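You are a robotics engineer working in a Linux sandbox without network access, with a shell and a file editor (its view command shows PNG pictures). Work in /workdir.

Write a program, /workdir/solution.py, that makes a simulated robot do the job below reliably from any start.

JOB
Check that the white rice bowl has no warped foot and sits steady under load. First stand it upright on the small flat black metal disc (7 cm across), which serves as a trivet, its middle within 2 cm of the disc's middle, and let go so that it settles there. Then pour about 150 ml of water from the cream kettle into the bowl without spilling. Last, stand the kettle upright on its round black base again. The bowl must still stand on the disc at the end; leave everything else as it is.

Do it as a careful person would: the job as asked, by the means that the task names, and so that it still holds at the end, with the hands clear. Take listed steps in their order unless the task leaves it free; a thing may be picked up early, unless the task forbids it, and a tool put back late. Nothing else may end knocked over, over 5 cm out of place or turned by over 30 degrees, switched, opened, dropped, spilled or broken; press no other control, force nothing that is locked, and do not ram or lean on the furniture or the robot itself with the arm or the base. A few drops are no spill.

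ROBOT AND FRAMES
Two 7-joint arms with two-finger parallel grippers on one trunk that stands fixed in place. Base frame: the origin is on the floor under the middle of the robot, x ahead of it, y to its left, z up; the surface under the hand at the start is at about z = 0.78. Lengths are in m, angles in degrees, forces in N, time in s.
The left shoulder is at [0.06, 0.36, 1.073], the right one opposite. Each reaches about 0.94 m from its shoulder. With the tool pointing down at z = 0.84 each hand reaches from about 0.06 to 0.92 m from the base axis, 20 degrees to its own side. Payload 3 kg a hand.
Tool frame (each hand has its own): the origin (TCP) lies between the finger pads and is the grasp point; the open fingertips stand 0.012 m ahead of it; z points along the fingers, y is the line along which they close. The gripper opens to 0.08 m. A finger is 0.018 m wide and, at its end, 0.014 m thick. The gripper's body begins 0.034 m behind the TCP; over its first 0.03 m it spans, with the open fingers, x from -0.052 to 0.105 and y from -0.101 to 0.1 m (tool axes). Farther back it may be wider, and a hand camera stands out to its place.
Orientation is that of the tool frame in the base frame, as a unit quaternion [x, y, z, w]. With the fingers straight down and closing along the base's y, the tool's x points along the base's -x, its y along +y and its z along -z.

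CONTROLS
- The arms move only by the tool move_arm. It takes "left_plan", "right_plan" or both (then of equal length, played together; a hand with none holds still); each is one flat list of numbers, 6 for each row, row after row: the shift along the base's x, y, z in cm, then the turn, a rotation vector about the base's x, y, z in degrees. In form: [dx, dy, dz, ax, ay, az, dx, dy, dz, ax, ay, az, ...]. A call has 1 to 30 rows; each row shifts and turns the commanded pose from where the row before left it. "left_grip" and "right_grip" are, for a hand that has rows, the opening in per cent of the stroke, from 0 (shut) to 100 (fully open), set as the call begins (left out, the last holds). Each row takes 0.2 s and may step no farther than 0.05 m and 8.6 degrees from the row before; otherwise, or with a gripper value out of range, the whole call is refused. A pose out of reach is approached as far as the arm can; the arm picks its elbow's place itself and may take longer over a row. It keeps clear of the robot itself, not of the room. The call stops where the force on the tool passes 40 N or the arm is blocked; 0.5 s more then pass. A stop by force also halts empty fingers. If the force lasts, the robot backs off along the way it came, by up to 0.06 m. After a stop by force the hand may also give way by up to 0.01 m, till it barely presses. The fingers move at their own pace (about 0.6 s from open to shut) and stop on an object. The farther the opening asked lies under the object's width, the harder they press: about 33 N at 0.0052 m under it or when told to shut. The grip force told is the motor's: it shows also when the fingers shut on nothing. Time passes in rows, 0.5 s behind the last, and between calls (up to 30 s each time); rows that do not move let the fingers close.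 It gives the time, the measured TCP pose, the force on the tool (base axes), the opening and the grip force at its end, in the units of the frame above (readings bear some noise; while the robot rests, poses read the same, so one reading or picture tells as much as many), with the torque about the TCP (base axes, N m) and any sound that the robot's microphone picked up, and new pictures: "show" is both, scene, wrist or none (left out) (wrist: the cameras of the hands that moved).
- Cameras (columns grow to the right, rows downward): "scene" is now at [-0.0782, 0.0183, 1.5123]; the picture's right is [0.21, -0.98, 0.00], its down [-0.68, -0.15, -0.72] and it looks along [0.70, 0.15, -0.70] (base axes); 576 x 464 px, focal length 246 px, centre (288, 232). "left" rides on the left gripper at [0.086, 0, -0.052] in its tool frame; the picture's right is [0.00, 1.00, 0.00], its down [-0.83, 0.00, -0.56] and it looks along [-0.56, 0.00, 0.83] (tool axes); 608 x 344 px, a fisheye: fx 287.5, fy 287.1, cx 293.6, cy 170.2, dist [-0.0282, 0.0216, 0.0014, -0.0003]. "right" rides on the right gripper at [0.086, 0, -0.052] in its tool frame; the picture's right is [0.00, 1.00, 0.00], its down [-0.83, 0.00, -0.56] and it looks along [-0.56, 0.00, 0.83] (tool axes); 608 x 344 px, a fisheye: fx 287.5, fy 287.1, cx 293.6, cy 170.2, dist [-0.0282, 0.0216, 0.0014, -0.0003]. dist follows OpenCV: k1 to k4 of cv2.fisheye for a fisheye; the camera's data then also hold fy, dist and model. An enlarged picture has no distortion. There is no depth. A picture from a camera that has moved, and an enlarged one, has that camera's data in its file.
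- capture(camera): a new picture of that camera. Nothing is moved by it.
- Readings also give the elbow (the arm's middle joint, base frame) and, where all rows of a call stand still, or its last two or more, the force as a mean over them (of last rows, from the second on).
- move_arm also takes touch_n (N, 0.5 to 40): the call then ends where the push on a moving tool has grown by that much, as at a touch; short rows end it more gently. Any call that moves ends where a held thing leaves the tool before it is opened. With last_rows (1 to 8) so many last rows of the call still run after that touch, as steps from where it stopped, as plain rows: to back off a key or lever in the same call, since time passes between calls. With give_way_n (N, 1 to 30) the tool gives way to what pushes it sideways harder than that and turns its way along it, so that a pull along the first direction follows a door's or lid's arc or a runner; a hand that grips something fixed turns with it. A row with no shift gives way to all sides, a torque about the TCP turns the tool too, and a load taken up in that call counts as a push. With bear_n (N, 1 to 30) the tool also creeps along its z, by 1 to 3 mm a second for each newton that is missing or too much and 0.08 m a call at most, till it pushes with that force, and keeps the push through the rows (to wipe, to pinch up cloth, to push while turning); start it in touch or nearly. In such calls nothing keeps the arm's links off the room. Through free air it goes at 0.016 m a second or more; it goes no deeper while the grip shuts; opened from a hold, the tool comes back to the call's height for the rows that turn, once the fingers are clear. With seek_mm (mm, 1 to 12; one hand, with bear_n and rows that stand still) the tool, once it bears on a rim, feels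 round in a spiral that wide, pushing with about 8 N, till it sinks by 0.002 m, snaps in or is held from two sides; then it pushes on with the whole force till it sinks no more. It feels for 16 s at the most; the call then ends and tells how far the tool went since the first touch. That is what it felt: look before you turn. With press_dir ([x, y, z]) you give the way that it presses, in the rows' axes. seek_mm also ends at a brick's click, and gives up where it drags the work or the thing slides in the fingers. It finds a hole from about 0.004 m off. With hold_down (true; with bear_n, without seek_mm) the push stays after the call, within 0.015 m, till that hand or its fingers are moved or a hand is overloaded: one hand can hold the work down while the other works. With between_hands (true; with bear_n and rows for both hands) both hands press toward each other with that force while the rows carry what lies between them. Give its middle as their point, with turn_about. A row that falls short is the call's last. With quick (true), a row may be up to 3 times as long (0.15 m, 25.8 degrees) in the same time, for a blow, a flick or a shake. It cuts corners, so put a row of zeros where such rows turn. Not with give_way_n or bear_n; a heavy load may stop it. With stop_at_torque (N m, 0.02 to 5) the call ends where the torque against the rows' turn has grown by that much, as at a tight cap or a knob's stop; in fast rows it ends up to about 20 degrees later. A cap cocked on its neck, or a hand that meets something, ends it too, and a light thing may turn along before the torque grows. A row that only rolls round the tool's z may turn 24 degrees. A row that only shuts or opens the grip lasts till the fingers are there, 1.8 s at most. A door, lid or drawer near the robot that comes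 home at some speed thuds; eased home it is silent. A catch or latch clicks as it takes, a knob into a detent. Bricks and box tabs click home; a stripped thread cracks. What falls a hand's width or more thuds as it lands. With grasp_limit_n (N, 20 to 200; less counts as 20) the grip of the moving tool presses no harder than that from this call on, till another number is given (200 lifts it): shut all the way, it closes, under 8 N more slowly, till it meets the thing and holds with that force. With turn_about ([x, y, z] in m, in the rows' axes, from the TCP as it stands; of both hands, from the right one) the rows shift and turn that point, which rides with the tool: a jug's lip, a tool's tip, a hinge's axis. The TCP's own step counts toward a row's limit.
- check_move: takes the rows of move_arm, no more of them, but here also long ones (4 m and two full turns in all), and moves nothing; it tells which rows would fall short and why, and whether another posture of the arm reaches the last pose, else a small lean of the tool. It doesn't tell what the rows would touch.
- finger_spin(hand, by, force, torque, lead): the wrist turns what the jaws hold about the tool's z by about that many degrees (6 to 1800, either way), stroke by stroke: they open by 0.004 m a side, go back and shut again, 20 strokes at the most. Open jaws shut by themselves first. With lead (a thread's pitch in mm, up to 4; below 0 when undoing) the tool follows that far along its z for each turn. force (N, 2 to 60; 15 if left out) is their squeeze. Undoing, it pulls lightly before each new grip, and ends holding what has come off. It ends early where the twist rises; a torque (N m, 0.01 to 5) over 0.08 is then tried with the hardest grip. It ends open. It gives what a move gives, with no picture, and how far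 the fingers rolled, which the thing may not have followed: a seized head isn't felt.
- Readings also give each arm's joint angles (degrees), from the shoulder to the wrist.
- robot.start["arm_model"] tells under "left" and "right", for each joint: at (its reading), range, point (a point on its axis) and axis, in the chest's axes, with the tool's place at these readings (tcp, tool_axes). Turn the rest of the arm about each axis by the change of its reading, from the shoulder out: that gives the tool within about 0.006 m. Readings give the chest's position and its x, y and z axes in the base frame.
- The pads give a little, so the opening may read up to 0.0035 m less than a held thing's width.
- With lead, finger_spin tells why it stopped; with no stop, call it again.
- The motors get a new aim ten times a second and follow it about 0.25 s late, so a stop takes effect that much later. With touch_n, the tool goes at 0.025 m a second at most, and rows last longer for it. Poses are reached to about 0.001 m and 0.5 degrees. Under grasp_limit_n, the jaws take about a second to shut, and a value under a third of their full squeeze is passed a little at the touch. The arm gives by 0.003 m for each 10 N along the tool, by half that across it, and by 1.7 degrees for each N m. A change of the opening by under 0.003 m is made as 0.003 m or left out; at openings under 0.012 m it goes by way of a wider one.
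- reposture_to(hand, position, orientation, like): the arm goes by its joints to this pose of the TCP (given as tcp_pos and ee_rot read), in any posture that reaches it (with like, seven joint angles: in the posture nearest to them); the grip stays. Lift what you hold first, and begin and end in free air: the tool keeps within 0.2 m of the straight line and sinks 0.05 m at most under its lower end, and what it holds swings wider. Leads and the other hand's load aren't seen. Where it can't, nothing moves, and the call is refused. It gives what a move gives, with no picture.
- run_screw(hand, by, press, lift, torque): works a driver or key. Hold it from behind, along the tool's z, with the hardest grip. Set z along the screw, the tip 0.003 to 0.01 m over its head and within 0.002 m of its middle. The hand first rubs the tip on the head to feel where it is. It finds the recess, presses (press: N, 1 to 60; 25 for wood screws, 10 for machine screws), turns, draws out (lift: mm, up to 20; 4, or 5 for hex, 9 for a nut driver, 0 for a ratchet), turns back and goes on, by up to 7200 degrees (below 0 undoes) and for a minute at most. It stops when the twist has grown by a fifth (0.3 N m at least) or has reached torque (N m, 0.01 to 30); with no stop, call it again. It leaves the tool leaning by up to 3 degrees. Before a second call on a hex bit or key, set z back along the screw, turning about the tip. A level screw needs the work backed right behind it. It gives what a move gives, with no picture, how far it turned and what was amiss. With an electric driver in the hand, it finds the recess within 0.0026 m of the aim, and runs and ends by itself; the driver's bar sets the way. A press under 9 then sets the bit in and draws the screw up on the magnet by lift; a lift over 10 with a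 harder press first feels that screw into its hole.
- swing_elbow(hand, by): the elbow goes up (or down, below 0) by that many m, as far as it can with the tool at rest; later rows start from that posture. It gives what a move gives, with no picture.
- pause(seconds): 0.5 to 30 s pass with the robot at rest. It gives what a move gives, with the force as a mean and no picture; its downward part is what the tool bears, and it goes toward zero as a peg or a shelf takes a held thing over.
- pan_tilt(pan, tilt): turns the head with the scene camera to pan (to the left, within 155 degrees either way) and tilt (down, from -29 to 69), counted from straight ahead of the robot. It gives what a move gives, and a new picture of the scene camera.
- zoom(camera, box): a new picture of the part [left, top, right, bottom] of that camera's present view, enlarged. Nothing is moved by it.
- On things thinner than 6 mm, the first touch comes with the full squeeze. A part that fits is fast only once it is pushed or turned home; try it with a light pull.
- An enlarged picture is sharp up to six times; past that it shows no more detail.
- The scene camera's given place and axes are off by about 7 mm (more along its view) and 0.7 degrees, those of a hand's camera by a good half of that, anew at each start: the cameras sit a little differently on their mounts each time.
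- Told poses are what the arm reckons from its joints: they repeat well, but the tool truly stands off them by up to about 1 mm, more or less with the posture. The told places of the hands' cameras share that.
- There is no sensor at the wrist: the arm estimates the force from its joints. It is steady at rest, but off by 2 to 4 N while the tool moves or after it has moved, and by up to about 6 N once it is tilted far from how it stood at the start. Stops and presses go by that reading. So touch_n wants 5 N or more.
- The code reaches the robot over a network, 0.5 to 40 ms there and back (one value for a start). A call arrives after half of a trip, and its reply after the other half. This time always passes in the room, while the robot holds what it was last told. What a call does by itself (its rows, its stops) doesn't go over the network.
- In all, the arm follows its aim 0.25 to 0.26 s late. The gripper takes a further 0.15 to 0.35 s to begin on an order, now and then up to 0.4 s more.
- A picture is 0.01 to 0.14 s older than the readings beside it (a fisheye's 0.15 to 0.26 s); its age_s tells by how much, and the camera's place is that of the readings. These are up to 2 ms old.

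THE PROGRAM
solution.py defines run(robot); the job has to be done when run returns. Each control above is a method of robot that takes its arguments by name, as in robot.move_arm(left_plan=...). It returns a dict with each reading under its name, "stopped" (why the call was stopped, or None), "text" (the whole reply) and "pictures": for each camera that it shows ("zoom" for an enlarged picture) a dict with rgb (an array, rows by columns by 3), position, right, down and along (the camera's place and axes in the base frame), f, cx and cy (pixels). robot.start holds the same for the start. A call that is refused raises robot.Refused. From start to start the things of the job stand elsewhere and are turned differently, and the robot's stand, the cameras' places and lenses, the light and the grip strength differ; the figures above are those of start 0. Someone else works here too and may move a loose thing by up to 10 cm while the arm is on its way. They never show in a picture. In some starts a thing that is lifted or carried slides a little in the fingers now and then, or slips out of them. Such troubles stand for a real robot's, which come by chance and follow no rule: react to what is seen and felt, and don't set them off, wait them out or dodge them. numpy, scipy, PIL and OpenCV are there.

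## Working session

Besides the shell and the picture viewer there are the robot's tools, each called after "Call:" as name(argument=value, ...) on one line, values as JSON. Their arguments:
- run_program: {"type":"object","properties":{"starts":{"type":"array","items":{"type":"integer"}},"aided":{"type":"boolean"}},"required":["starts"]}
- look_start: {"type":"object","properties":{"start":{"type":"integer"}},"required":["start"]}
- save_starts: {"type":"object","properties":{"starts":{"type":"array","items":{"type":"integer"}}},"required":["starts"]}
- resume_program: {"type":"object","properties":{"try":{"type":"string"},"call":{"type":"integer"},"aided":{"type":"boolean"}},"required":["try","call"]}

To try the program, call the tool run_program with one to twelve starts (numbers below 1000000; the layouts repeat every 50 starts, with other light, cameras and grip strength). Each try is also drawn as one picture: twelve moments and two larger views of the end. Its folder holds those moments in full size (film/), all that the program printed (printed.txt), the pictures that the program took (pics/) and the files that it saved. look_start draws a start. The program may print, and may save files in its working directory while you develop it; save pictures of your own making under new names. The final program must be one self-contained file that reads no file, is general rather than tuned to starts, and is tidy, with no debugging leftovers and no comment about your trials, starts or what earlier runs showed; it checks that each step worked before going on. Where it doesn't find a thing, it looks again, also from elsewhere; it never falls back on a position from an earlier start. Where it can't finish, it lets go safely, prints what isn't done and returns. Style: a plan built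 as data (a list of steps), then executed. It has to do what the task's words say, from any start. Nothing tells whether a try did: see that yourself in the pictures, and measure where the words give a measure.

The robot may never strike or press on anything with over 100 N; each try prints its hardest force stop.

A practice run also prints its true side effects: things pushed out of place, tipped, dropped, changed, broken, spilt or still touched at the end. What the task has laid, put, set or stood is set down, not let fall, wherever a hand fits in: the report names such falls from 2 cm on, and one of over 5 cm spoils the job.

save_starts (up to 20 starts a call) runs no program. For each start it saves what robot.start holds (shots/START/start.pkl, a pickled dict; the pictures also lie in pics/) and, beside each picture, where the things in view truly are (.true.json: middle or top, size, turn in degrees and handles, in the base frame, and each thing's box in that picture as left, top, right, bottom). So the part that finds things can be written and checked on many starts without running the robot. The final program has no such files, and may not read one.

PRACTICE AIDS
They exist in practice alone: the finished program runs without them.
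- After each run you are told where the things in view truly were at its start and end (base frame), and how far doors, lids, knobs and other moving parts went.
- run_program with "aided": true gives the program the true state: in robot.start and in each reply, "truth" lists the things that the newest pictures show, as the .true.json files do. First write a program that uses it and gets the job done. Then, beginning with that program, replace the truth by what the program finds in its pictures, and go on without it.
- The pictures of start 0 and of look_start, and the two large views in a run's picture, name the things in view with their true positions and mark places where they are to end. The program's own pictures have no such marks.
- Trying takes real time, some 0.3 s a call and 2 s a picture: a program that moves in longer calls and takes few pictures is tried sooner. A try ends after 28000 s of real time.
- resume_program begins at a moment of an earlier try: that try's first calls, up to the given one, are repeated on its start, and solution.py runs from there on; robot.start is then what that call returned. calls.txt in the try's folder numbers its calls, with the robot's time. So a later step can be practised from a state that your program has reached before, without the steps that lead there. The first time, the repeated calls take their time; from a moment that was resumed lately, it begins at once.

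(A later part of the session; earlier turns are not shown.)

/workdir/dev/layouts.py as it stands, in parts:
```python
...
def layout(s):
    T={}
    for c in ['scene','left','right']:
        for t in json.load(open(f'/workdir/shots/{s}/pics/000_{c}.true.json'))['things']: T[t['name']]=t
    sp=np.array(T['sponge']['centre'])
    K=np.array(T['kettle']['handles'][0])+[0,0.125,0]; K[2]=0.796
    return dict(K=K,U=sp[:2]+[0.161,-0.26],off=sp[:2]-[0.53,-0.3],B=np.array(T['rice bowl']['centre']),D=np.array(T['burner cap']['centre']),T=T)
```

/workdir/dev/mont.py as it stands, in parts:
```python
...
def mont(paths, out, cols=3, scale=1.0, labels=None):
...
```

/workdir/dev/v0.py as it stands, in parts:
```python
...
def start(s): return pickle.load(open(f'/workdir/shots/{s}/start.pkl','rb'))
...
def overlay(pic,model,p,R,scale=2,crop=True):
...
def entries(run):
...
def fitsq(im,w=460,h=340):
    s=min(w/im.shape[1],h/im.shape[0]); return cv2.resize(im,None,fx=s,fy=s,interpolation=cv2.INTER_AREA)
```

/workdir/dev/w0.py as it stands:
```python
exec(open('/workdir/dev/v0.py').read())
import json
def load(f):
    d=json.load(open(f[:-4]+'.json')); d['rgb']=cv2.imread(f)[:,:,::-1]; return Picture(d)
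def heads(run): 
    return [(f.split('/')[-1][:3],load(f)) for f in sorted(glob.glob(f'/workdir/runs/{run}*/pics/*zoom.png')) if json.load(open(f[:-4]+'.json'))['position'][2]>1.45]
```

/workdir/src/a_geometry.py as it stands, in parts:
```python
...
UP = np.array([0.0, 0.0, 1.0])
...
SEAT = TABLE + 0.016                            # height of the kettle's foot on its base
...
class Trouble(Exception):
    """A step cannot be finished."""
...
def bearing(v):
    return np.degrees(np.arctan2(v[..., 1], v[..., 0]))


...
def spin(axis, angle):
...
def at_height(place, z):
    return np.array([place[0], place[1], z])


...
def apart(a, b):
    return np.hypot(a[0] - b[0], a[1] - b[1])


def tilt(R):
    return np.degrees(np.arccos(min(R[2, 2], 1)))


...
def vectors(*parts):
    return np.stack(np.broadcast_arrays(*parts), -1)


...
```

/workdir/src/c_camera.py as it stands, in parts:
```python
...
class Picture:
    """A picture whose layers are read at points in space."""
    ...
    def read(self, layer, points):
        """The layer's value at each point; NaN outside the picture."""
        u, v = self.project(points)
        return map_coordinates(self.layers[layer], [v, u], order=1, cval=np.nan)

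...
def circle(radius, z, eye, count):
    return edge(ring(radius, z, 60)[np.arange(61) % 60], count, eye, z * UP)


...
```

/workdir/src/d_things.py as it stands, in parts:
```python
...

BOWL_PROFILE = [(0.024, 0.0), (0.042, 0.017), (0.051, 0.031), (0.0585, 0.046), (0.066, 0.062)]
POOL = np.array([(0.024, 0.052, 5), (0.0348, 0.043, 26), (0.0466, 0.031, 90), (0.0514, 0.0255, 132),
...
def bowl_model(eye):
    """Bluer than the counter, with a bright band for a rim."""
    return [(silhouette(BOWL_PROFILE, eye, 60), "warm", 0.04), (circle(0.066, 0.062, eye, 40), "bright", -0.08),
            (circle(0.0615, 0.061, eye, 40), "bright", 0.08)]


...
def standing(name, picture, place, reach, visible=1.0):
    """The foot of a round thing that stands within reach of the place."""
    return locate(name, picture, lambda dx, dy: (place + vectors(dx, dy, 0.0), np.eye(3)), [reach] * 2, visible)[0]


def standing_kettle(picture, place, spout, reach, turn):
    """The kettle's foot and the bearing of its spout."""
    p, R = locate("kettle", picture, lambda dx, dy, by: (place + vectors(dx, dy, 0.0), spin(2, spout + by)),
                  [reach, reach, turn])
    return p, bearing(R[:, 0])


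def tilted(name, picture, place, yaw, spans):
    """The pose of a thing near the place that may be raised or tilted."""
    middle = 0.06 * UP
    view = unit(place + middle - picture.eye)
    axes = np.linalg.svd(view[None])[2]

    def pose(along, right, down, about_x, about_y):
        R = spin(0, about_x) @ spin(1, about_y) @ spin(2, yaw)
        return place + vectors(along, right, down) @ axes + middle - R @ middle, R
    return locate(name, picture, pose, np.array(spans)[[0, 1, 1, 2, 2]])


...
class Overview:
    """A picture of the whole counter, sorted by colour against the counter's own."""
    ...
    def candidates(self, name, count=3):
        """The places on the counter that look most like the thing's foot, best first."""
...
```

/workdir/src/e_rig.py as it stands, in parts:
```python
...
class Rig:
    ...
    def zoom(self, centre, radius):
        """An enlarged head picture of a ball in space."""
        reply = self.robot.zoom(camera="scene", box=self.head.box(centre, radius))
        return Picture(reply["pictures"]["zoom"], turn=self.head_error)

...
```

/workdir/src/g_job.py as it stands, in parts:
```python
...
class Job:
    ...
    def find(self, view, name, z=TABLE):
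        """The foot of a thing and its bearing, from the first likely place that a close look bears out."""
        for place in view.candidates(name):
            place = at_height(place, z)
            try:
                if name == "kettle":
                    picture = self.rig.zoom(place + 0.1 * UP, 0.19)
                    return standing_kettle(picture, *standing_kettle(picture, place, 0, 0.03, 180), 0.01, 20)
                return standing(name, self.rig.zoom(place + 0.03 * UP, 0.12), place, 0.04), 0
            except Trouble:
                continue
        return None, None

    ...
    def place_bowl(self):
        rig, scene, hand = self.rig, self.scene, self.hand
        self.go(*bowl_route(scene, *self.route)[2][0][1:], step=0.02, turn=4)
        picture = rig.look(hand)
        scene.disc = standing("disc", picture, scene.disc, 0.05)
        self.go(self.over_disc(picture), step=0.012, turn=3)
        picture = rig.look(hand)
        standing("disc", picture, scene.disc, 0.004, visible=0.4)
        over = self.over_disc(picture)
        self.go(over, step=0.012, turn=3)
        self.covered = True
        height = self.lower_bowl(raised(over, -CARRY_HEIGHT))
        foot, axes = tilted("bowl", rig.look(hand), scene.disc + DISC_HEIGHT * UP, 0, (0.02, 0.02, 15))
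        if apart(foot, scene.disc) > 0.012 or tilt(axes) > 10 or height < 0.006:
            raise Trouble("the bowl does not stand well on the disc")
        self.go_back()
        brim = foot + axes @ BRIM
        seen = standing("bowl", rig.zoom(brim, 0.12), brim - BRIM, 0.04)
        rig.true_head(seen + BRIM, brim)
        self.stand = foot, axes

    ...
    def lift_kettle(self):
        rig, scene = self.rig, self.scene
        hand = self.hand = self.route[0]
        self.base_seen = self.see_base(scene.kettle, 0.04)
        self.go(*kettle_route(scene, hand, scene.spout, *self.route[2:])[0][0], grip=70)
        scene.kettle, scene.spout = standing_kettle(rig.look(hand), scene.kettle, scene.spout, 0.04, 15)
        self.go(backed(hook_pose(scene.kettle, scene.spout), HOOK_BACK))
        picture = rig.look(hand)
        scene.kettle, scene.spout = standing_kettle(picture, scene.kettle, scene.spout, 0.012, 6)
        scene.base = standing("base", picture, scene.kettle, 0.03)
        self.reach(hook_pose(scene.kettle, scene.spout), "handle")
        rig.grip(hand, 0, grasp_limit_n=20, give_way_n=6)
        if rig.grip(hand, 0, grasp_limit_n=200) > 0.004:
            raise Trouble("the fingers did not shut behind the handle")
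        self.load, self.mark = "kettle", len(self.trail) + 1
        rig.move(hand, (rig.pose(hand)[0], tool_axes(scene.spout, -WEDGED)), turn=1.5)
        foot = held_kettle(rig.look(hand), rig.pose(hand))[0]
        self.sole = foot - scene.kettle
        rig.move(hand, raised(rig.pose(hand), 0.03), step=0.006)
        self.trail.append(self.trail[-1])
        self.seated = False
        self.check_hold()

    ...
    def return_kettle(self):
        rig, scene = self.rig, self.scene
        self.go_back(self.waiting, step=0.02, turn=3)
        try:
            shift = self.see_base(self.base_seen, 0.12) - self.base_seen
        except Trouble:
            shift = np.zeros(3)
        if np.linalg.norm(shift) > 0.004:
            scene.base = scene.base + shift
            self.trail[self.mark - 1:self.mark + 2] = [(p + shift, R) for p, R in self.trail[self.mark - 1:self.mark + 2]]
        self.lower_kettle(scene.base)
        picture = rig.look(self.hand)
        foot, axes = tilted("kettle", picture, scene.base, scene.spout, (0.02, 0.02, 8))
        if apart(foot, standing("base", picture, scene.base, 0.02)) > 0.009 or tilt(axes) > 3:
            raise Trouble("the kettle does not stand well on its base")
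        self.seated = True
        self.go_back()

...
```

```bash
cd /workdir; export OMP_NUM_THREADS=1; cat > /tmp/a.py <<'E'
exec(open('/workdir/dev/w0.py').read())
E=entries('018_start54'); ims=[]
for i in (4,6,7,8):
    e=E[i]; g=e['B']-0.0315*UP
    p,R=tilted('bowl',e['P'],g,0,(0.015,0.015,20)); ims.append(overlay(e['P'],bowl_model,p,R,2)); ims.append(overlay(e['P'],bowl_model,e['B']-0.0315*R[:,2],R,2))
mont([fitsq(i,620,480) for i in ims[:6]],'/tmp/m.png',2)
E
python /tmp/a.py
```

```text
(no output)
```

View /tmp/m.png

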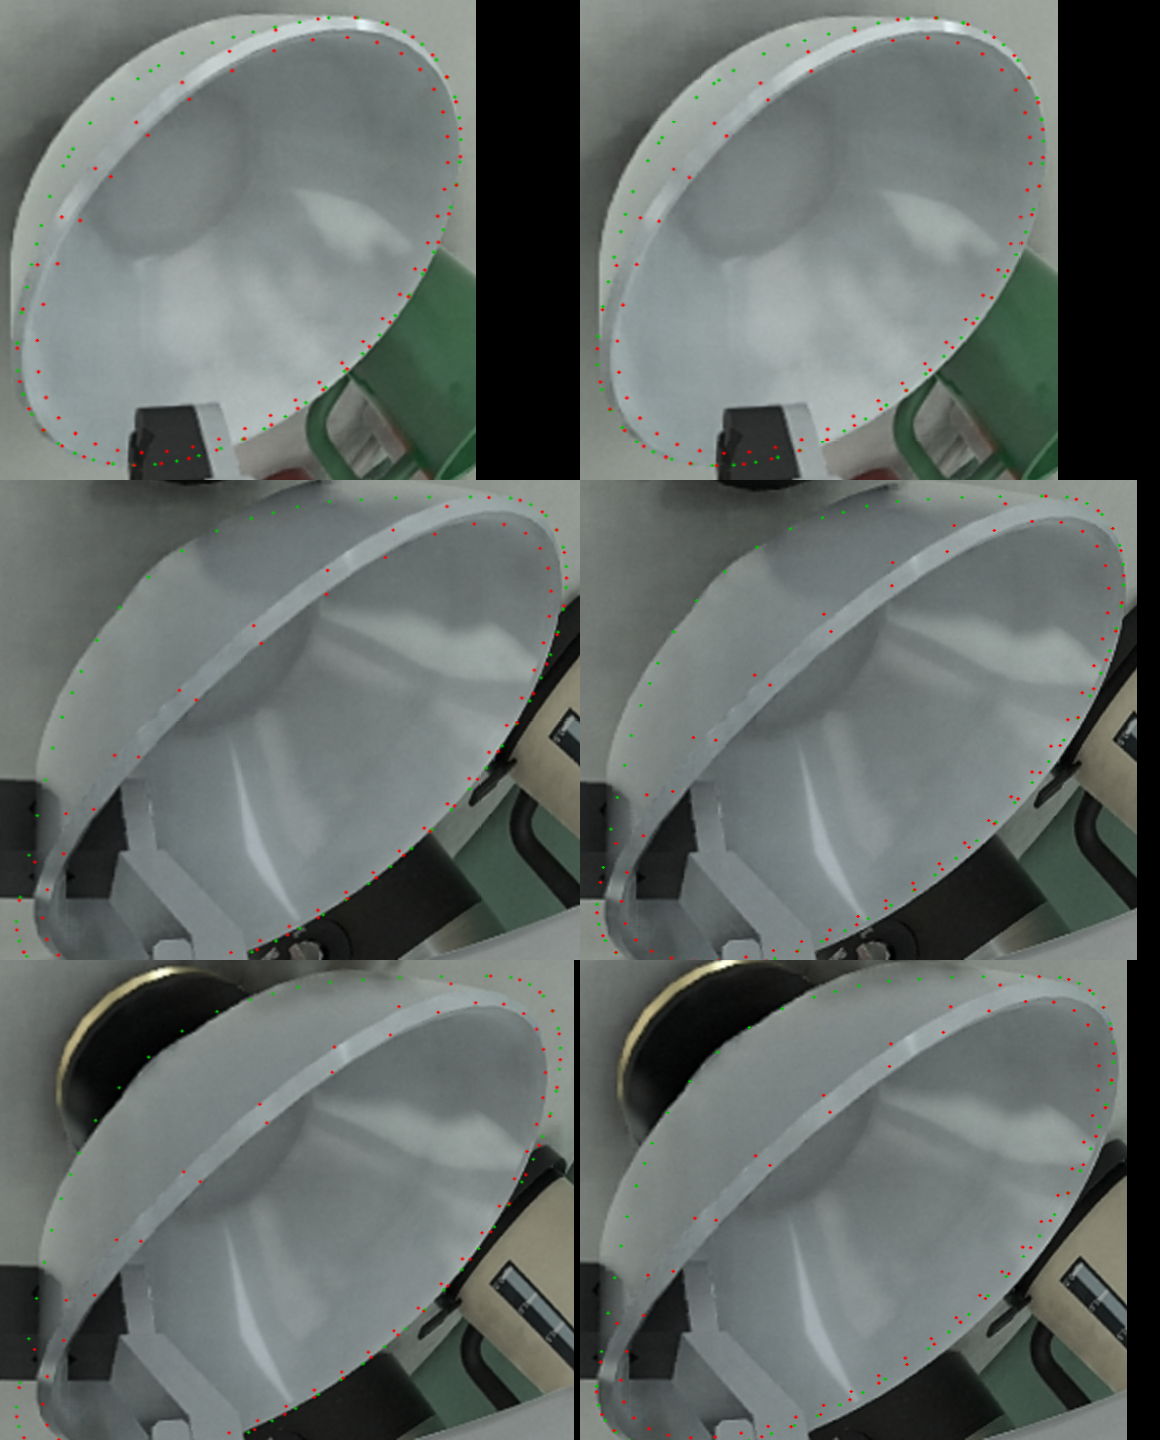

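```bash
cd /workdir; export OMP_NUM_THREADS=1; cat > dev/ed.py <<'E'
def sub(f,a,b):
    f='/workdir/'+f; s=open(f).read(); assert a in s,(f,a); open(f,'w').write(s.replace(a,b,1))
def between(f,a,b,new):
    f='/workdir/'+f; s=open(f).read(); i=s.index(a); j=s.index(b,i) if b else len(s); open(f,'w').write(s[:i]+new+s[j:])
A,B,C,D,E,F,G='src/a_geometry.py src/b_arm.py src/c_camera.py src/d_things.py src/e_rig.py src/f_routes.py src/g_job.py'.split()
E
python - <<'E'
exec(open('dev/ed.py').read())
sub(D,'def tilted(','''def kettle_turned_any_way(picture, place, reach):
    tries = [fit(picture, kettle_model, lambda dx, dy, by: (place + vectors(dx, dy, 0.0), spin(2, spout + by)),
                 [reach, reach, 35]) for spout in range(0, 360, 60)]
    p, R, _ = max(tries, key=lambda result: result[2])
    return standing_kettle(picture, p, bearing(R[:, 0]), 0.01, 15)


def tilted(''')
sub(G,'''                    picture = self.rig.zoom(place + 0.1 * UP, 0.19)
                    return standing_kettle(picture, *standing_kettle(picture, place, 0, 0.03, 180), 0.01, 20)
''','''                    return kettle_turned_any_way(self.rig.zoom(place + 0.1 * UP, 0.19), place, 0.035)
''')
sub(G,'''        standing("disc", picture, scene.disc, 0.004, visible=0.4)
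''','''        if apart(standing("disc", picture, scene.disc, 0.014, visible=0.3), scene.disc) > 0.009:
            raise Trouble("the disc has been moved")
''')
sub(G,'scene.base = standing("base", picture, scene.kettle, 0.03)','scene.base = standing("base", picture, scene.kettle, 0.03, visible=0.6)')
sub(G,'standing("base", picture, scene.base, 0.02))','standing("base", picture, scene.base, 0.02, visible=0.6))')
sub(D,'BOWL_PROFILE = [(0.024, 0.0), (0.042, 0.017), (0.051, 0.031), (0.0585, 0.046), (0.066, 0.062)]','BOWL_PROFILE = [(0.028, 0.0), (0.045, 0.017), (0.054, 0.031), (0.0605, 0.046), (0.0652, 0.062)]')
sub(D,'circle(0.066, 0.062','circle(0.0652, 0.062')
E
./build.sh dev/shim.py dev/x2.py
cat > /tmp/a.py <<'E'
exec(open('/workdir/dev/w0.py').read())
_fit=fit
def fit(*a):
    global Q; r=_fit(*a); Q=round(r[2],2); return r
E=entries('018_start54')
for i in (3,4,6,7,8):
    e=E[i]; g=e['B']-0.0315*UP
    p,R=tilted('bowl',e['P'],g+np.random.uniform(-.006,.006,3),0,(0.015,0.015,20)); print(i,((p+R@(0.0315*UP)-e['B'])*1000).round(1),round(tilt(R),1),e['T']['rice bowl']['tilt'],Q)
for i in (0,1,21,33,34): 
    e=E[i]; t0=time.time(); c=next(Overview(E[0 if i<30 else 33]['P']).candidates('kettle')); print(c,kettle_turned_any_way(e['P'],at_height(c,SEAT),0.035),Q,e['K'],e['spout'],time.time()-t0)
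for s in range(0,40,3):
    pic=Picture(start(s)['pictures']['scene']); L=layout(s); c=next(Overview(pic).candidates('kettle'))
    try: p,sp=kettle_turned_any_way(pic,at_height(c,SEAT),0.035); print(s,(p-c)[:2],(p-L['K'])[:2],round(sp),Q)
    except Trouble: print(s,'no',Q,c,L['K'])
E
python /tmp/a.py
```

```text
1169 solution.py
3 [-1.1  1.   3. ] 0.2 0 0.57
4 [-0.7  1.2  1.6] 0.5 0 0.42
6 [ 1.3 -1.   1.1] 2.0 1 0.47
7 [-2.   0.8  3.6] 0.6 1 0.48
8 [0.4 2.1 3.2] 5.1 5 0.68
[ 0.772 -0.308  0.78 ] (array([ 0.7575, -0.3094,  0.796 ]), np.float64(91.16228725914179)) 0.72 [ 0.79  -0.338  0.796] 90.0 1.0533268451690674
[ 0.772 -0.308  0.78 ] (array([ 0.758 , -0.3099,  0.796 ]), np.float64(90.94841793136267)) 0.63 [ 0.79  -0.338  0.796] 90.0 1.033076286315918
[ 0.772 -0.308  0.78 ] (array([ 0.7542, -0.316 ,  0.796 ]), np.float64(-38.97234240234729)) 0.44 [ 0.7885 -0.339   0.796 ] -38.0 1.045788049697876
[ 0.7792 -0.3299  0.78  ] (array([ 0.7797, -0.3285,  0.796 ]), np.float64(-37.507879691870706)) 0.63 [ 0.8065 -0.353   0.796 ] -38.0 1.014739990234375
[ 0.7792 -0.3299  0.78  ] (array([ 0.7796, -0.3297,  0.796 ]), np.float64(-37.63104218693645)) 0.53 [ 0.8065 -0.353   0.796 ] -38.0 1.0132522583007812
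0 [-0.0066  0.0112] [0.0154 0.0012] 90 0.8
3 [-0.0059  0.0016] [-0.0039  0.0156] 91 0.75
6 [-0.0046 -0.0192] [ 0.0134 -0.0082] 90 0.76
9 [-0.023  -0.0327] [0.0183 0.5739] 2 0.27
12 [-0.0012 -0.0019] [0.0072 0.0071] 90 0.82
15 [-0.0023 -0.0001] [0.0044 0.0032] 90 0.77
18 [-0.0097  0.0087] [-0.0177  0.0087] 90 0.78
21 [-0.002  -0.0004] [-0.0028 -0.0038] 28 0.5
24 [-0.0044  0.005 ] [-0.0016  0.0044] 91 0.79
27 [-0.0043  0.0021] [ 0.0133 -0.0031] 89 0.79
30 [-0.0085  0.0056] [-0.0018 -0.0033] 90 0.79
33 [-0.0066 -0.0101] [-0.0066  0.0019] -12 0.48
36 [0.0098 0.0177] [0.0078 0.0017] 91 0.79
39 [-0.0063  0.006 ] [-0.0123  0.02  ] 92 0.67
```

Call:
run_program(starts=[101,107,109,114,115,119,121,138], aided=true)

```text
start 101: the program ran to its end; ended at 56 s after 38 calls; force stops 0; side effects: none; picture: runs/022_start101/film.png
truly, at the start (base frame, m): rice bowl middle [0.636, 0.241, 0.812], turned 76.0 degrees; burner cap middle [0.333, 0.413, 0.788], turned 39.0 degrees; kettle middle [0.79, -0.113, 0.894], turned -90.0 degrees; microwave power dial middle [0.59, 0.547, 0.974], turned to 180.0 degrees (shut 0.0, open 180.0); kettle lid middle [0.791, -0.085, 0.995], turned to -0.0 degrees (shut 0.0, open 82.0); microwave timer dial middle [0.59, 0.547, 0.877], turned to -0.0 degrees (shut 0.0, open 300.0); kettle switch middle [0.693, -0.137, 0.818], turned to -0.0 degrees (shut 0.0, open 14.0); mug middle [0.713, 0.402, 0.828], turned -80.0 degrees; sponge middle [0.53, -0.3, 0.795]
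truly, at the end (base frame, m): rice bowl middle [0.343, 0.424, 0.828], turned 101.0 degrees; burner cap middle [0.333, 0.413, 0.788], turned 39.0 degrees; kettle middle [0.79, -0.113, 0.894], turned -90.0 degrees; urn lid middle [0.691, -0.56, 1.187], turned -90.0 degrees; urn tap lever middle [0.535, -0.56, 0.953], turned to 0.0 degrees (shut 0.0, open 60.0); microwave power dial middle [0.59, 0.547, 0.974], turned to 180.0 degrees (shut 0.0, open 180.0)
truly, parts that move: microwave power dial turns from 0 (shut) to 180 (open) degrees: 180 at the start, 180 to 180 on the way, 180 at the end; kettle lid turns from 0 (shut) to 82 (open) degrees: -0 at the start, -0 to -0 on the way, -0 at the end; microwave timer dial turns from 0 (shut) to 300 (open) degrees: -0 at the start, -0 to -0 on the way, -0 at the end; kettle switch turns from 0 (shut) to 14 (open) degrees: -0 at the start, -0 to -0 on the way, -0 at the end; urn tap lever turns from 0 (shut) to 60 (open) degrees: 0 at the start, 0 to 0 on the way, 0 at the end; lunch box lid turns from 0 (shut) to 105 (open) degrees: -0 at the start, -0 to -0 on the way, -0 at the end; tea table left drawer slides from 0 (shut) to 320 (open) mm: -0 at the start, -0 to -0 on the way, -0 at the end
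end t 55.9 calls 38

start 107: the program ran to its end; ended at 51 s after 36 calls; force stops 0; side effects: none; picture: runs/022_start107/film.png
truly, at the start (base frame, m): rice bowl middle [0.734, -0.045, 0.812], turned 4.0 degrees; burner cap middle [0.495, 0.332, 0.788], turned -13.0 degrees; kettle middle [0.84, -0.267, 0.894], turned -90.0 degrees; kettle lid middle [0.841, -0.239, 0.995], turned to -0.0 degrees (shut 0.0, open 82.0); urn lid middle [0.741, -0.56, 1.187], turned -90.0 degrees; urn tap lever middle [0.585, -0.56, 0.953], turned to 0.0 degrees (shut 0.0, open 60.0); sponge middle [0.58, -0.3, 0.795]; microwave power dial middle [0.64, 0.547, 0.974], turned to 180.0 degrees (shut 0.0, open 180.0); kettle switch middle [0.743, -0.291, 0.818], turned to -0.0 degrees (shut 0.0, open 14.0); mug middle [0.763, 0.248, 0.828], turned -80.0 degrees; urn heat dial middle [0.632, -0.5, 0.831], turned to 180.0 degrees (shut 180.0, open 0.0); microwave timer dial middle [0.64, 0.547, 0.877], turned to -0.0 degrees (shut 0.0, open 300.0); urn middle [0.715, -0.56, 0.975], turned -90.0 degrees; kettle base middle [0.84, -0.236, 0.791], turned -90.0 degrees
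truly, at the end (base frame, m): rice bowl middle [0.493, 0.329, 0.828], turned 53.0 degrees; burner cap middle [0.49, 0.338, 0.788], turned -12.0 degrees; kettle middle [0.84, -0.267, 0.894], turned -90.0 degrees; urn tap lever middle [0.585, -0.56, 0.953], turned to 0.0 degrees (shut 0.0, open 60.0); urn lid middle [0.741, -0.56, 1.187], turned -90.0 degrees; microwave power dial middle [0.64, 0.547, 0.974], turned to 180.0 degrees (shut 0.0, open 180.0)
truly, parts that move: kettle lid turns from 0 (shut) to 82 (open) degrees: -0 at the start, -0 to -0 on the way, -0 at the end; urn tap lever turns from 0 (shut) to 60 (open) degrees: 0 at the start, 0 to 0 on the way, 0 at the end; microwave power dial turns from 0 (shut) to 180 (open) degrees: 180 at the start, 180 to 180 on the way, 180 at the end; kettle switch turns from 0 (shut) to 14 (open) degrees: -0 at the start, -0 to -0 on the way, -0 at the end; urn heat dial turns from 180 (shut) to 0 (open) degrees: 180 at the start, 180 to 180 on the way, 180 at the end; microwave timer dial turns from 0 (shut) to 300 (open) degrees: -0 at the start, -0 to -0 on the way, -0 at the end; tea table left drawer slides from 0 (shut) to 320 (open) mm: -0 at the start, -0 to -0 on the way, -0 at the end; lunch box lid turns from 0 (shut) to 105 (open) degrees: -0 at the start, -0 to -0 on the way, -0 at the end
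MOVED burner cap [0.495, 0.332, 0.788] [0.49, 0.338, 0.788] call 19 t 34.6 [0.08 1.  ]
end t 50.4 calls 36

start 109: the program ran to its end; ended at 108 s after 190 calls; force stops 0; side effects: none; picture: runs/022_start109/film.png
truly, at the start (base frame, m): rice bowl middle [0.775, 0.202, 0.812], turned 99.0 degrees; burner cap middle [0.363, 0.291, 0.788], turned 91.0 degrees; kettle middle [0.88, -0.123, 0.894], turned -90.0 degrees; kettle lid middle [0.881, -0.095, 0.995], turned to -0.0 degrees (shut 0.0, open 82.0); kettle switch middle [0.783, -0.147, 0.818], turned to -0.0 degrees (shut 0.0, open 14.0); sponge middle [0.53, -0.25, 0.795]; microwave power dial middle [0.59, 0.597, 0.974], turned to 180.0 degrees (shut 0.0, open 180.0); urn lid middle [0.691, -0.51, 1.187], turned -90.0 degrees; kettle base middle [0.88, -0.092, 0.791], turned -90.0 degrees; microwave timer dial middle [0.59, 0.597, 0.877], turned to -0.0 degrees (shut 0.0, open 300.0); urn tap lever middle [0.535, -0.51, 0.953], turned to 0.0 degrees (shut 0.0, open 60.0); urn heat dial middle [0.582, -0.45, 0.831], turned to 180.0 degrees (shut 180.0, open 0.0)
truly, at the end (base frame, m): rice bowl middle [0.377, 0.295, 0.827], turned -173.0 degrees; burner cap middle [0.363, 0.291, 0.788], turned 91.0 degrees; kettle middle [0.88, -0.123, 0.894], turned -90.0 degrees; urn lid middle [0.691, -0.51, 1.187], turned -90.0 degrees; urn tap lever middle [0.535, -0.51, 0.953], turned to 0.0 degrees (shut 0.0, open 60.0); microwave power dial middle [0.59, 0.597, 0.974], turned to 180.0 degrees (shut 0.0, open 180.0)
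truly, parts that move: kettle lid turns from 0 (shut) to 82 (open) degrees: -0 at the start, -0 to -0 on the way, -0 at the end; kettle switch turns from 0 (shut) to 14 (open) degrees: -0 at the start, -0 to -0 on the way, -0 at the end; microwave power dial turns from 0 (shut) to 180 (open) degrees: 180 at the start, 180 to 180 on the way, 180 at the end; microwave timer dial turns from 0 (shut) to 300 (open) degrees: -0 at the start, -0 to -0 on the way, -0 at the end; urn tap lever turns from 0 (shut) to 60 (open) degrees: 0 at the start, 0 to 0 on the way, 0 at the end; urn heat dial turns from 180 (shut) to 0 (open) degrees: 180 at the start, 180 to 180 on the way, 180 at the end
Could not stand the bowl on the disc: the bowl is not where it should be.
Could not find the things: the bowl, the disc or the kettle is not to be seen.
Could not find the things: the bowl, the disc or the kettle is not to be seen.
Could not find the things: the bowl, the disc or the kettle is not to be seen.
Could not find the things: the bowl, the disc or the kettle is not to be seen.
Could not find the things: the bowl, the disc or the kettle is not to be seen.
Not done: find the things
end t 107.5 calls 190

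start 114: the program ran to its end; ended at 47 s after 36 calls; force stops 0; side effects: none; picture: runs/022_start114/film.png
truly, at the start (base frame, m): rice bowl middle [0.566, 0.415, 0.812], turned 62.0 degrees; burner cap middle [0.337, 0.394, 0.788], turned 174.0 degrees; kettle middle [0.828, -0.123, 0.894], turned -90.0 degrees; kettle lid middle [0.829, -0.095, 0.995], turned to -0.0 degrees (shut 0.0, open 82.0); microwave power dial middle [0.59, 0.597, 0.974], turned to 180.0 degrees (shut 0.0, open 180.0); kettle switch middle [0.731, -0.147, 0.818], turned to -0.0 degrees (shut 0.0, open 14.0); microwave timer dial middle [0.59, 0.597, 0.877], turned to -0.0 degrees (shut 0.0, open 300.0); sponge middle [0.53, -0.25, 0.795]; kettle base middle [0.828, -0.092, 0.791], turned -90.0 degrees
truly, at the end (base frame, m): rice bowl middle [0.337, 0.39, 0.828], turned 4.0 degrees; burner cap middle [0.337, 0.394, 0.788], turned 174.0 degrees; kettle middle [0.828, -0.123, 0.894], turned -90.0 degrees; urn lid middle [0.691, -0.51, 1.187], turned -90.0 degrees; urn tap lever middle [0.535, -0.51, 0.953], turned to 0.0 degrees (shut 0.0, open 60.0); microwave power dial middle [0.59, 0.597, 0.974], turned to 180.0 degrees (shut 0.0, open 180.0)
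truly, parts that move: kettle lid turns from 0 (shut) to 82 (open) degrees: -0 at the start, -0 to -0 on the way, -0 at the end; microwave power dial turns from 0 (shut) to 180 (open) degrees: 180 at the start, 180 to 180 on the way, 180 at the end; kettle switch turns from 0 (shut) to 14 (open) degrees: -0 at the start, -0 to -0 on the way, -0 at the end; microwave timer dial turns from 0 (shut) to 300 (open) degrees: -0 at the start, -0 to -0 on the way, -0 at the end; urn tap lever turns from 0 (shut) to 60 (open) degrees: 0 at the start, 0 to 0 on the way, 0 at the end; lunch box lid turns from 0 (shut) to 105 (open) degrees: -0 at the start, -0 to -0 on the way, -0 at the end; microwave door turns from 0 (shut) to 100 (open) degrees: 0 at the start, 0 to 0 on the way, 0 at the end; tea table left drawer slides from 0 (shut) to 320 (open) mm: -0 at the start, -0 to -0 on the way, -0 at the end
end t 46.4 calls 36

start 115: the program ran to its end; ended at 265 s after 152 calls; force stops 0; side effects: none; picture: runs/022_start115/film.png
truly, at the start (base frame, m): rice bowl middle [0.415, 0.208, 0.812], turned -119.0 degrees; burner cap middle [0.42, 0.013, 0.788], turned 16.0 degrees; kettle middle [0.754, -0.223, 0.894], turned -90.0 degrees; kettle lid middle [0.755, -0.195, 0.995], turned to -0.0 degrees (shut 0.0, open 82.0); kettle switch middle [0.657, -0.247, 0.818], turned to -0.0 degrees (shut 0.0, open 14.0); sponge middle [0.53, -0.35, 0.795]; urn lid middle [0.691, -0.61, 1.187], turned -90.0 degrees; microwave power dial middle [0.59, 0.497, 0.974], turned to 180.0 degrees (shut 0.0, open 180.0); urn tap lever middle [0.535, -0.61, 0.953], turned to 0.0 degrees (shut 0.0, open 60.0); mug middle [0.677, 0.292, 0.828], turned -80.0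 degrees; kettle base middle [0.754, -0.192, 0.791], turned -90.0 degrees; urn heat dial middle [0.582, -0.55, 0.831], turned to 180.0 degrees (shut 180.0, open 0.0); microwave timer dial middle [0.59, 0.497, 0.877], turned to -0.0 degrees (shut 0.0, open 300.0)
truly, at the end (base frame, m): rice bowl middle [0.427, 0.018, 0.828], turned -155.0 degrees; burner cap middle [0.414, 0.02, 0.788], turned 19.0 degrees; kettle middle [0.754, -0.223, 0.894], turned -90.0 degrees; urn lid middle [0.691, -0.61, 1.187], turned -90.0 degrees; urn tap lever middle [0.535, -0.61, 0.953], turned to 0.0 degrees (shut 0.0, open 60.0); microwave power dial middle [0.59, 0.497, 0.974], turned to 180.0 degrees (shut 0.0, open 180.0)
truly, parts that move: kettle lid turns from 0 (shut) to 82 (open) degrees: -0 at the start, -0 to -0 on the way, -0 at the end; kettle switch turns from 0 (shut) to 14 (open) degrees: -0 at the start, -0 to -0 on the way, -0 at the end; microwave power dial turns from 0 (shut) to 180 (open) degrees: 180 at the start, 180 to 180 on the way, 180 at the end; urn tap lever turns from 0 (shut) to 60 (open) degrees: 0 at the start, 0 to 0 on the way, 0 at the end; urn heat dial turns from 180 (shut) to 0 (open) degrees: 180 at the start, 180 to 180 on the way, 180 at the end; microwave timer dial turns from 0 (shut) to 300 (open) degrees: -0 at the start, -0 to -0 on the way, -0 at the end
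MOVED burner cap [0.42, 0.013, 0.788] [0.414, 0.02, 0.789] call 19 t 31.7 [0.08 0.74]
Could not stand the bowl on the disc: the disc has been moved.
Could not stand the bowl on the disc: the bowl is not where it should be.
Could not stand the bowl on the disc: the bowl is not where it should be.
Could not stand the bowl on the disc: the bowl is not where it should be.
Could not stand the bowl on the disc: the disc is not where it should be.
end t 264.5 calls 152

start 119: the program ran to its end; ended at 143 s after 98 calls; force stops 0; side effects: none; picture: runs/022_start119/film.png
truly, at the start (base frame, m): rice bowl middle [0.526, 0.304, 0.812], turned -21.0 degrees; burner cap middle [0.436, 0.454, 0.788], turned -54.0 degrees; kettle middle [0.79, -0.066, 0.894], turned -90.0 degrees; kettle lid middle [0.791, -0.038, 0.995], turned to -0.0 degrees (shut 0.0, open 82.0); kettle switch middle [0.693, -0.09, 0.818], turned to -0.0 degrees (shut 0.0, open 14.0); kettle base middle [0.79, -0.035, 0.791], turned -90.0 degrees; microwave power dial middle [0.59, 0.597, 0.974], turned to 180.0 degrees (shut 0.0, open 180.0); sponge middle [0.53, -0.25, 0.795]; microwave timer dial middle [0.59, 0.597, 0.877], turned to -0.0 degrees (shut 0.0, open 300.0); urn lid middle [0.691, -0.51, 1.187], turned -90.0 degrees
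truly, at the end (base frame, m): rice bowl middle [0.438, 0.454, 0.828], turned -11.0 degrees; burner cap middle [0.436, 0.454, 0.788], turned -54.0 degrees; kettle middle [0.79, -0.066, 0.894], turned -90.0 degrees; urn lid middle [0.691, -0.51, 1.187], turned -90.0 degrees; urn tap lever middle [0.535, -0.51, 0.953], turned to 0.0 degrees (shut 0.0, open 60.0); microwave power dial middle [0.59, 0.597, 0.974], turned to 180.0 degrees (shut 0.0, open 180.0)
truly, parts that move: kettle lid turns from 0 (shut) to 82 (open) degrees: -0 at the start, -0 to -0 on the way, -0 at the end; kettle switch turns from 0 (shut) to 14 (open) degrees: -0 at the start, -0 to -0 on the way, -0 at the end; microwave power dial turns from 0 (shut) to 180 (open) degrees: 180 at the start, 180 to 180 on the way, 180 at the end; microwave timer dial turns from 0 (shut) to 300 (open) degrees: -0 at the start, -0 to -0 on the way, -0 at the end; urn tap lever turns from 0 (shut) to 60 (open) degrees: 0 at the start, 0 to 0 on the way, 0 at the end; lunch box lid turns from 0 (shut) to 105 (open) degrees: -0 at the start, -0 to -0 on the way, -0 at the end; tea table left drawer slides from 0 (shut) to 320 (open) mm: -0 at the start, -0 to -0 on the way, -0 at the end; microwave door turns from 0 (shut) to 100 (open) degrees: 0 at the start, 0 to 0 on the way, 0 at the end
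MOVED rice bowl [0.526, 0.304, 0.812] [0.547, 0.36, 0.812] call 10 t 17.7 [0.15 1.02]
Could not pick up the bowl: the bowl is not where it should be.
Could not stand the bowl on the disc: the disc is not where it should be.
Could not stand the bowl on the disc: the bowl is not where it should be.
end t 142.9 calls 98

start 121: the program ran to its end; ended at 79 s after 194 calls; force stops 0; side effects: none; picture: runs/022_start121/film.png
truly, at the start (base frame, m): rice bowl middle [0.638, -0.031, 0.812], turned -56.0 degrees; burner cap middle [0.419, -0.148, 0.788], turned -13.0 degrees; kettle middle [0.79, -0.299, 0.894], turned -90.0 degrees; urn tap lever middle [0.535, -0.56, 0.953], turned to 0.0 degrees (shut 0.0, open 60.0); sponge middle [0.53, -0.3, 0.795]; urn heat dial middle [0.582, -0.5, 0.831], turned to 180.0 degrees (shut 180.0, open 0.0); urn lid middle [0.691, -0.56, 1.187], turned -90.0 degrees; kettle switch middle [0.693, -0.323, 0.818], turned to -0.0 degrees (shut 0.0, open 14.0); tea towel middle [0.371, -0.603, 0.781], its own corners [[0.291, -0.45, 0.782], [0.289, -0.746, 0.781], [0.442, -0.753, 0.781], [0.444, -0.457, 0.782]], 100% lying open; kettle lid middle [0.791, -0.271, 0.995], turned to -0.0 degrees (shut 0.0, open 82.0); urn middle [0.665, -0.56, 0.975], turned -90.0 degrees; tea table right drawer middle [0.416, -0.48, 0.666], slid to 0.0 (shut 0.0, open 0.32)
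truly, at the end (base frame, m): rice bowl middle [0.638, -0.031, 0.812], turned -56.0 degrees; burner cap middle [0.419, -0.148, 0.788], turned -13.0 degrees; kettle middle [0.79, -0.299, 0.894], turned -90.0 degrees; urn lid middle [0.691, -0.56, 1.187], turned -90.0 degrees; urn tap lever middle [0.535, -0.56, 0.953], turned to 0.0 degrees (shut 0.0, open 60.0); microwave power dial middle [0.59, 0.547, 0.974], turned to 180.0 degrees (shut 0.0, open 180.0)
truly, parts that move: urn tap lever turns from 0 (shut) to 60 (open) degrees: 0 at the start, 0 to 0 on the way, 0 at the end; urn heat dial turns from 180 (shut) to 0 (open) degrees: 180 at the start, 180 to 180 on the way, 180 at the end; kettle switch turns from 0 (shut) to 14 (open) degrees: -0 at the start, -0 to -0 on the way, -0 at the end; kettle lid turns from 0 (shut) to 82 (open) degrees: -0 at the start, -0 to -0 on the way, -0 at the end; tea table right drawer slides from 0 (shut) to 320 (open) mm: 0 at the start, 0 to 0 on the way, 0 at the end; microwave power dial turns from 0 (shut) to 180 (open) degrees: 180 at the start, 180 to 180 on the way, 180 at the end
Could not find the things: the bowl, the disc or the kettle is not to be seen.
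Could not find the things: the bowl, the disc or the kettle is not to be seen.
Could not find the things: the bowl, the disc or the kettle is not to be seen.
Could not find the things: the bowl, the disc or the kettle is not to be seen.
Could not find the things: the bowl, the disc or the kettle is not to be seen.
Could not find the things: the bowl, the disc or the kettle is not to be seen.
Not done: find the things
end t 78.1 calls 194

start 138: the program ran to its end; ended at 75 s after 49 calls; force stops 0; side effects: none; picture: runs/022_start138/film.png
truly, at the start (base frame, m): rice bowl middle [0.426, 0.221, 0.812], turned -61.0 degrees; burner cap middle [0.373, 0.049, 0.788], turned -93.0 degrees; kettle middle [0.722, -0.173, 0.894], turned -90.0 degrees; kettle lid middle [0.723, -0.145, 0.995], turned to -0.0 degrees (shut 0.0, open 82.0); microwave power dial middle [0.59, 0.547, 0.974], turned to 180.0 degrees (shut 0.0, open 180.0); mug middle [0.645, 0.342, 0.828], turned -80.0 degrees; microwave timer dial middle [0.59, 0.547, 0.877], turned to -0.0 degrees (shut 0.0, open 300.0); urn lid middle [0.691, -0.56, 1.187], turned -90.0 degrees; kettle switch middle [0.625, -0.197, 0.818], turned to -0.0 degrees (shut 0.0, open 14.0); mug middle [0.781, 0.341, 0.828], turned -92.0 degrees; mug middle [0.778, 0.217, 0.828], turned -103.0 degrees; sponge middle [0.53, -0.3, 0.795]; kettle base middle [0.722, -0.142, 0.791], turned -90.0 degrees; urn tap lever middle [0.535, -0.56, 0.953], turned to 0.0 degrees (shut 0.0, open 60.0); mug middle [0.783, 0.091, 0.828], turned -86.0 degrees; urn heat dial middle [0.582, -0.5, 0.831], turned to 180.0 degrees (shut 180.0, open 0.0)
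truly, at the end (base frame, m): rice bowl middle [0.386, 0.049, 0.828], turned -85.0 degrees; burner cap middle [0.373, 0.049, 0.788], turned -93.0 degrees; kettle middle [0.722, -0.173, 0.894], turned -90.0 degrees; urn lid middle [0.691, -0.56, 1.187], turned -90.0 degrees; urn tap lever middle [0.535, -0.56, 0.953], turned to 0.0 degrees (shut 0.0, open 60.0); microwave power dial middle [0.59, 0.547, 0.974], turned to 180.0 degrees (shut 0.0, open 180.0)
truly, parts that move: kettle lid turns from 0 (shut) to 82 (open) degrees: -0 at the start, -0 to -0 on the way, -0 at the end; microwave power dial turns from 0 (shut) to 180 (open) degrees: 180 at the start, 180 to 180 on the way, 180 at the end; microwave timer dial turns from 0 (shut) to 300 (open) degrees: -0 at the start, -0 to -0 on the way, -0 at the end; kettle switch turns from 0 (shut) to 14 (open) degrees: -0 at the start, -0 to -0 on the way, -0 at the end; urn tap lever turns from 0 (shut) to 60 (open) degrees: 0 at the start, 0 to 0 on the way, 0 at the end; urn heat dial turns from 180 (shut) to 0 (open) degrees: 180 at the start, 180 to 180 on the way, 180 at the end
MOVED rice bowl [0.426, 0.221, 0.812] [0.371, 0.182, 0.812] call 10 t 19.5 [0.58 0.07]
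Could not pick up the bowl: the bowl is not where it should be.
end t 74.3 calls 49
```

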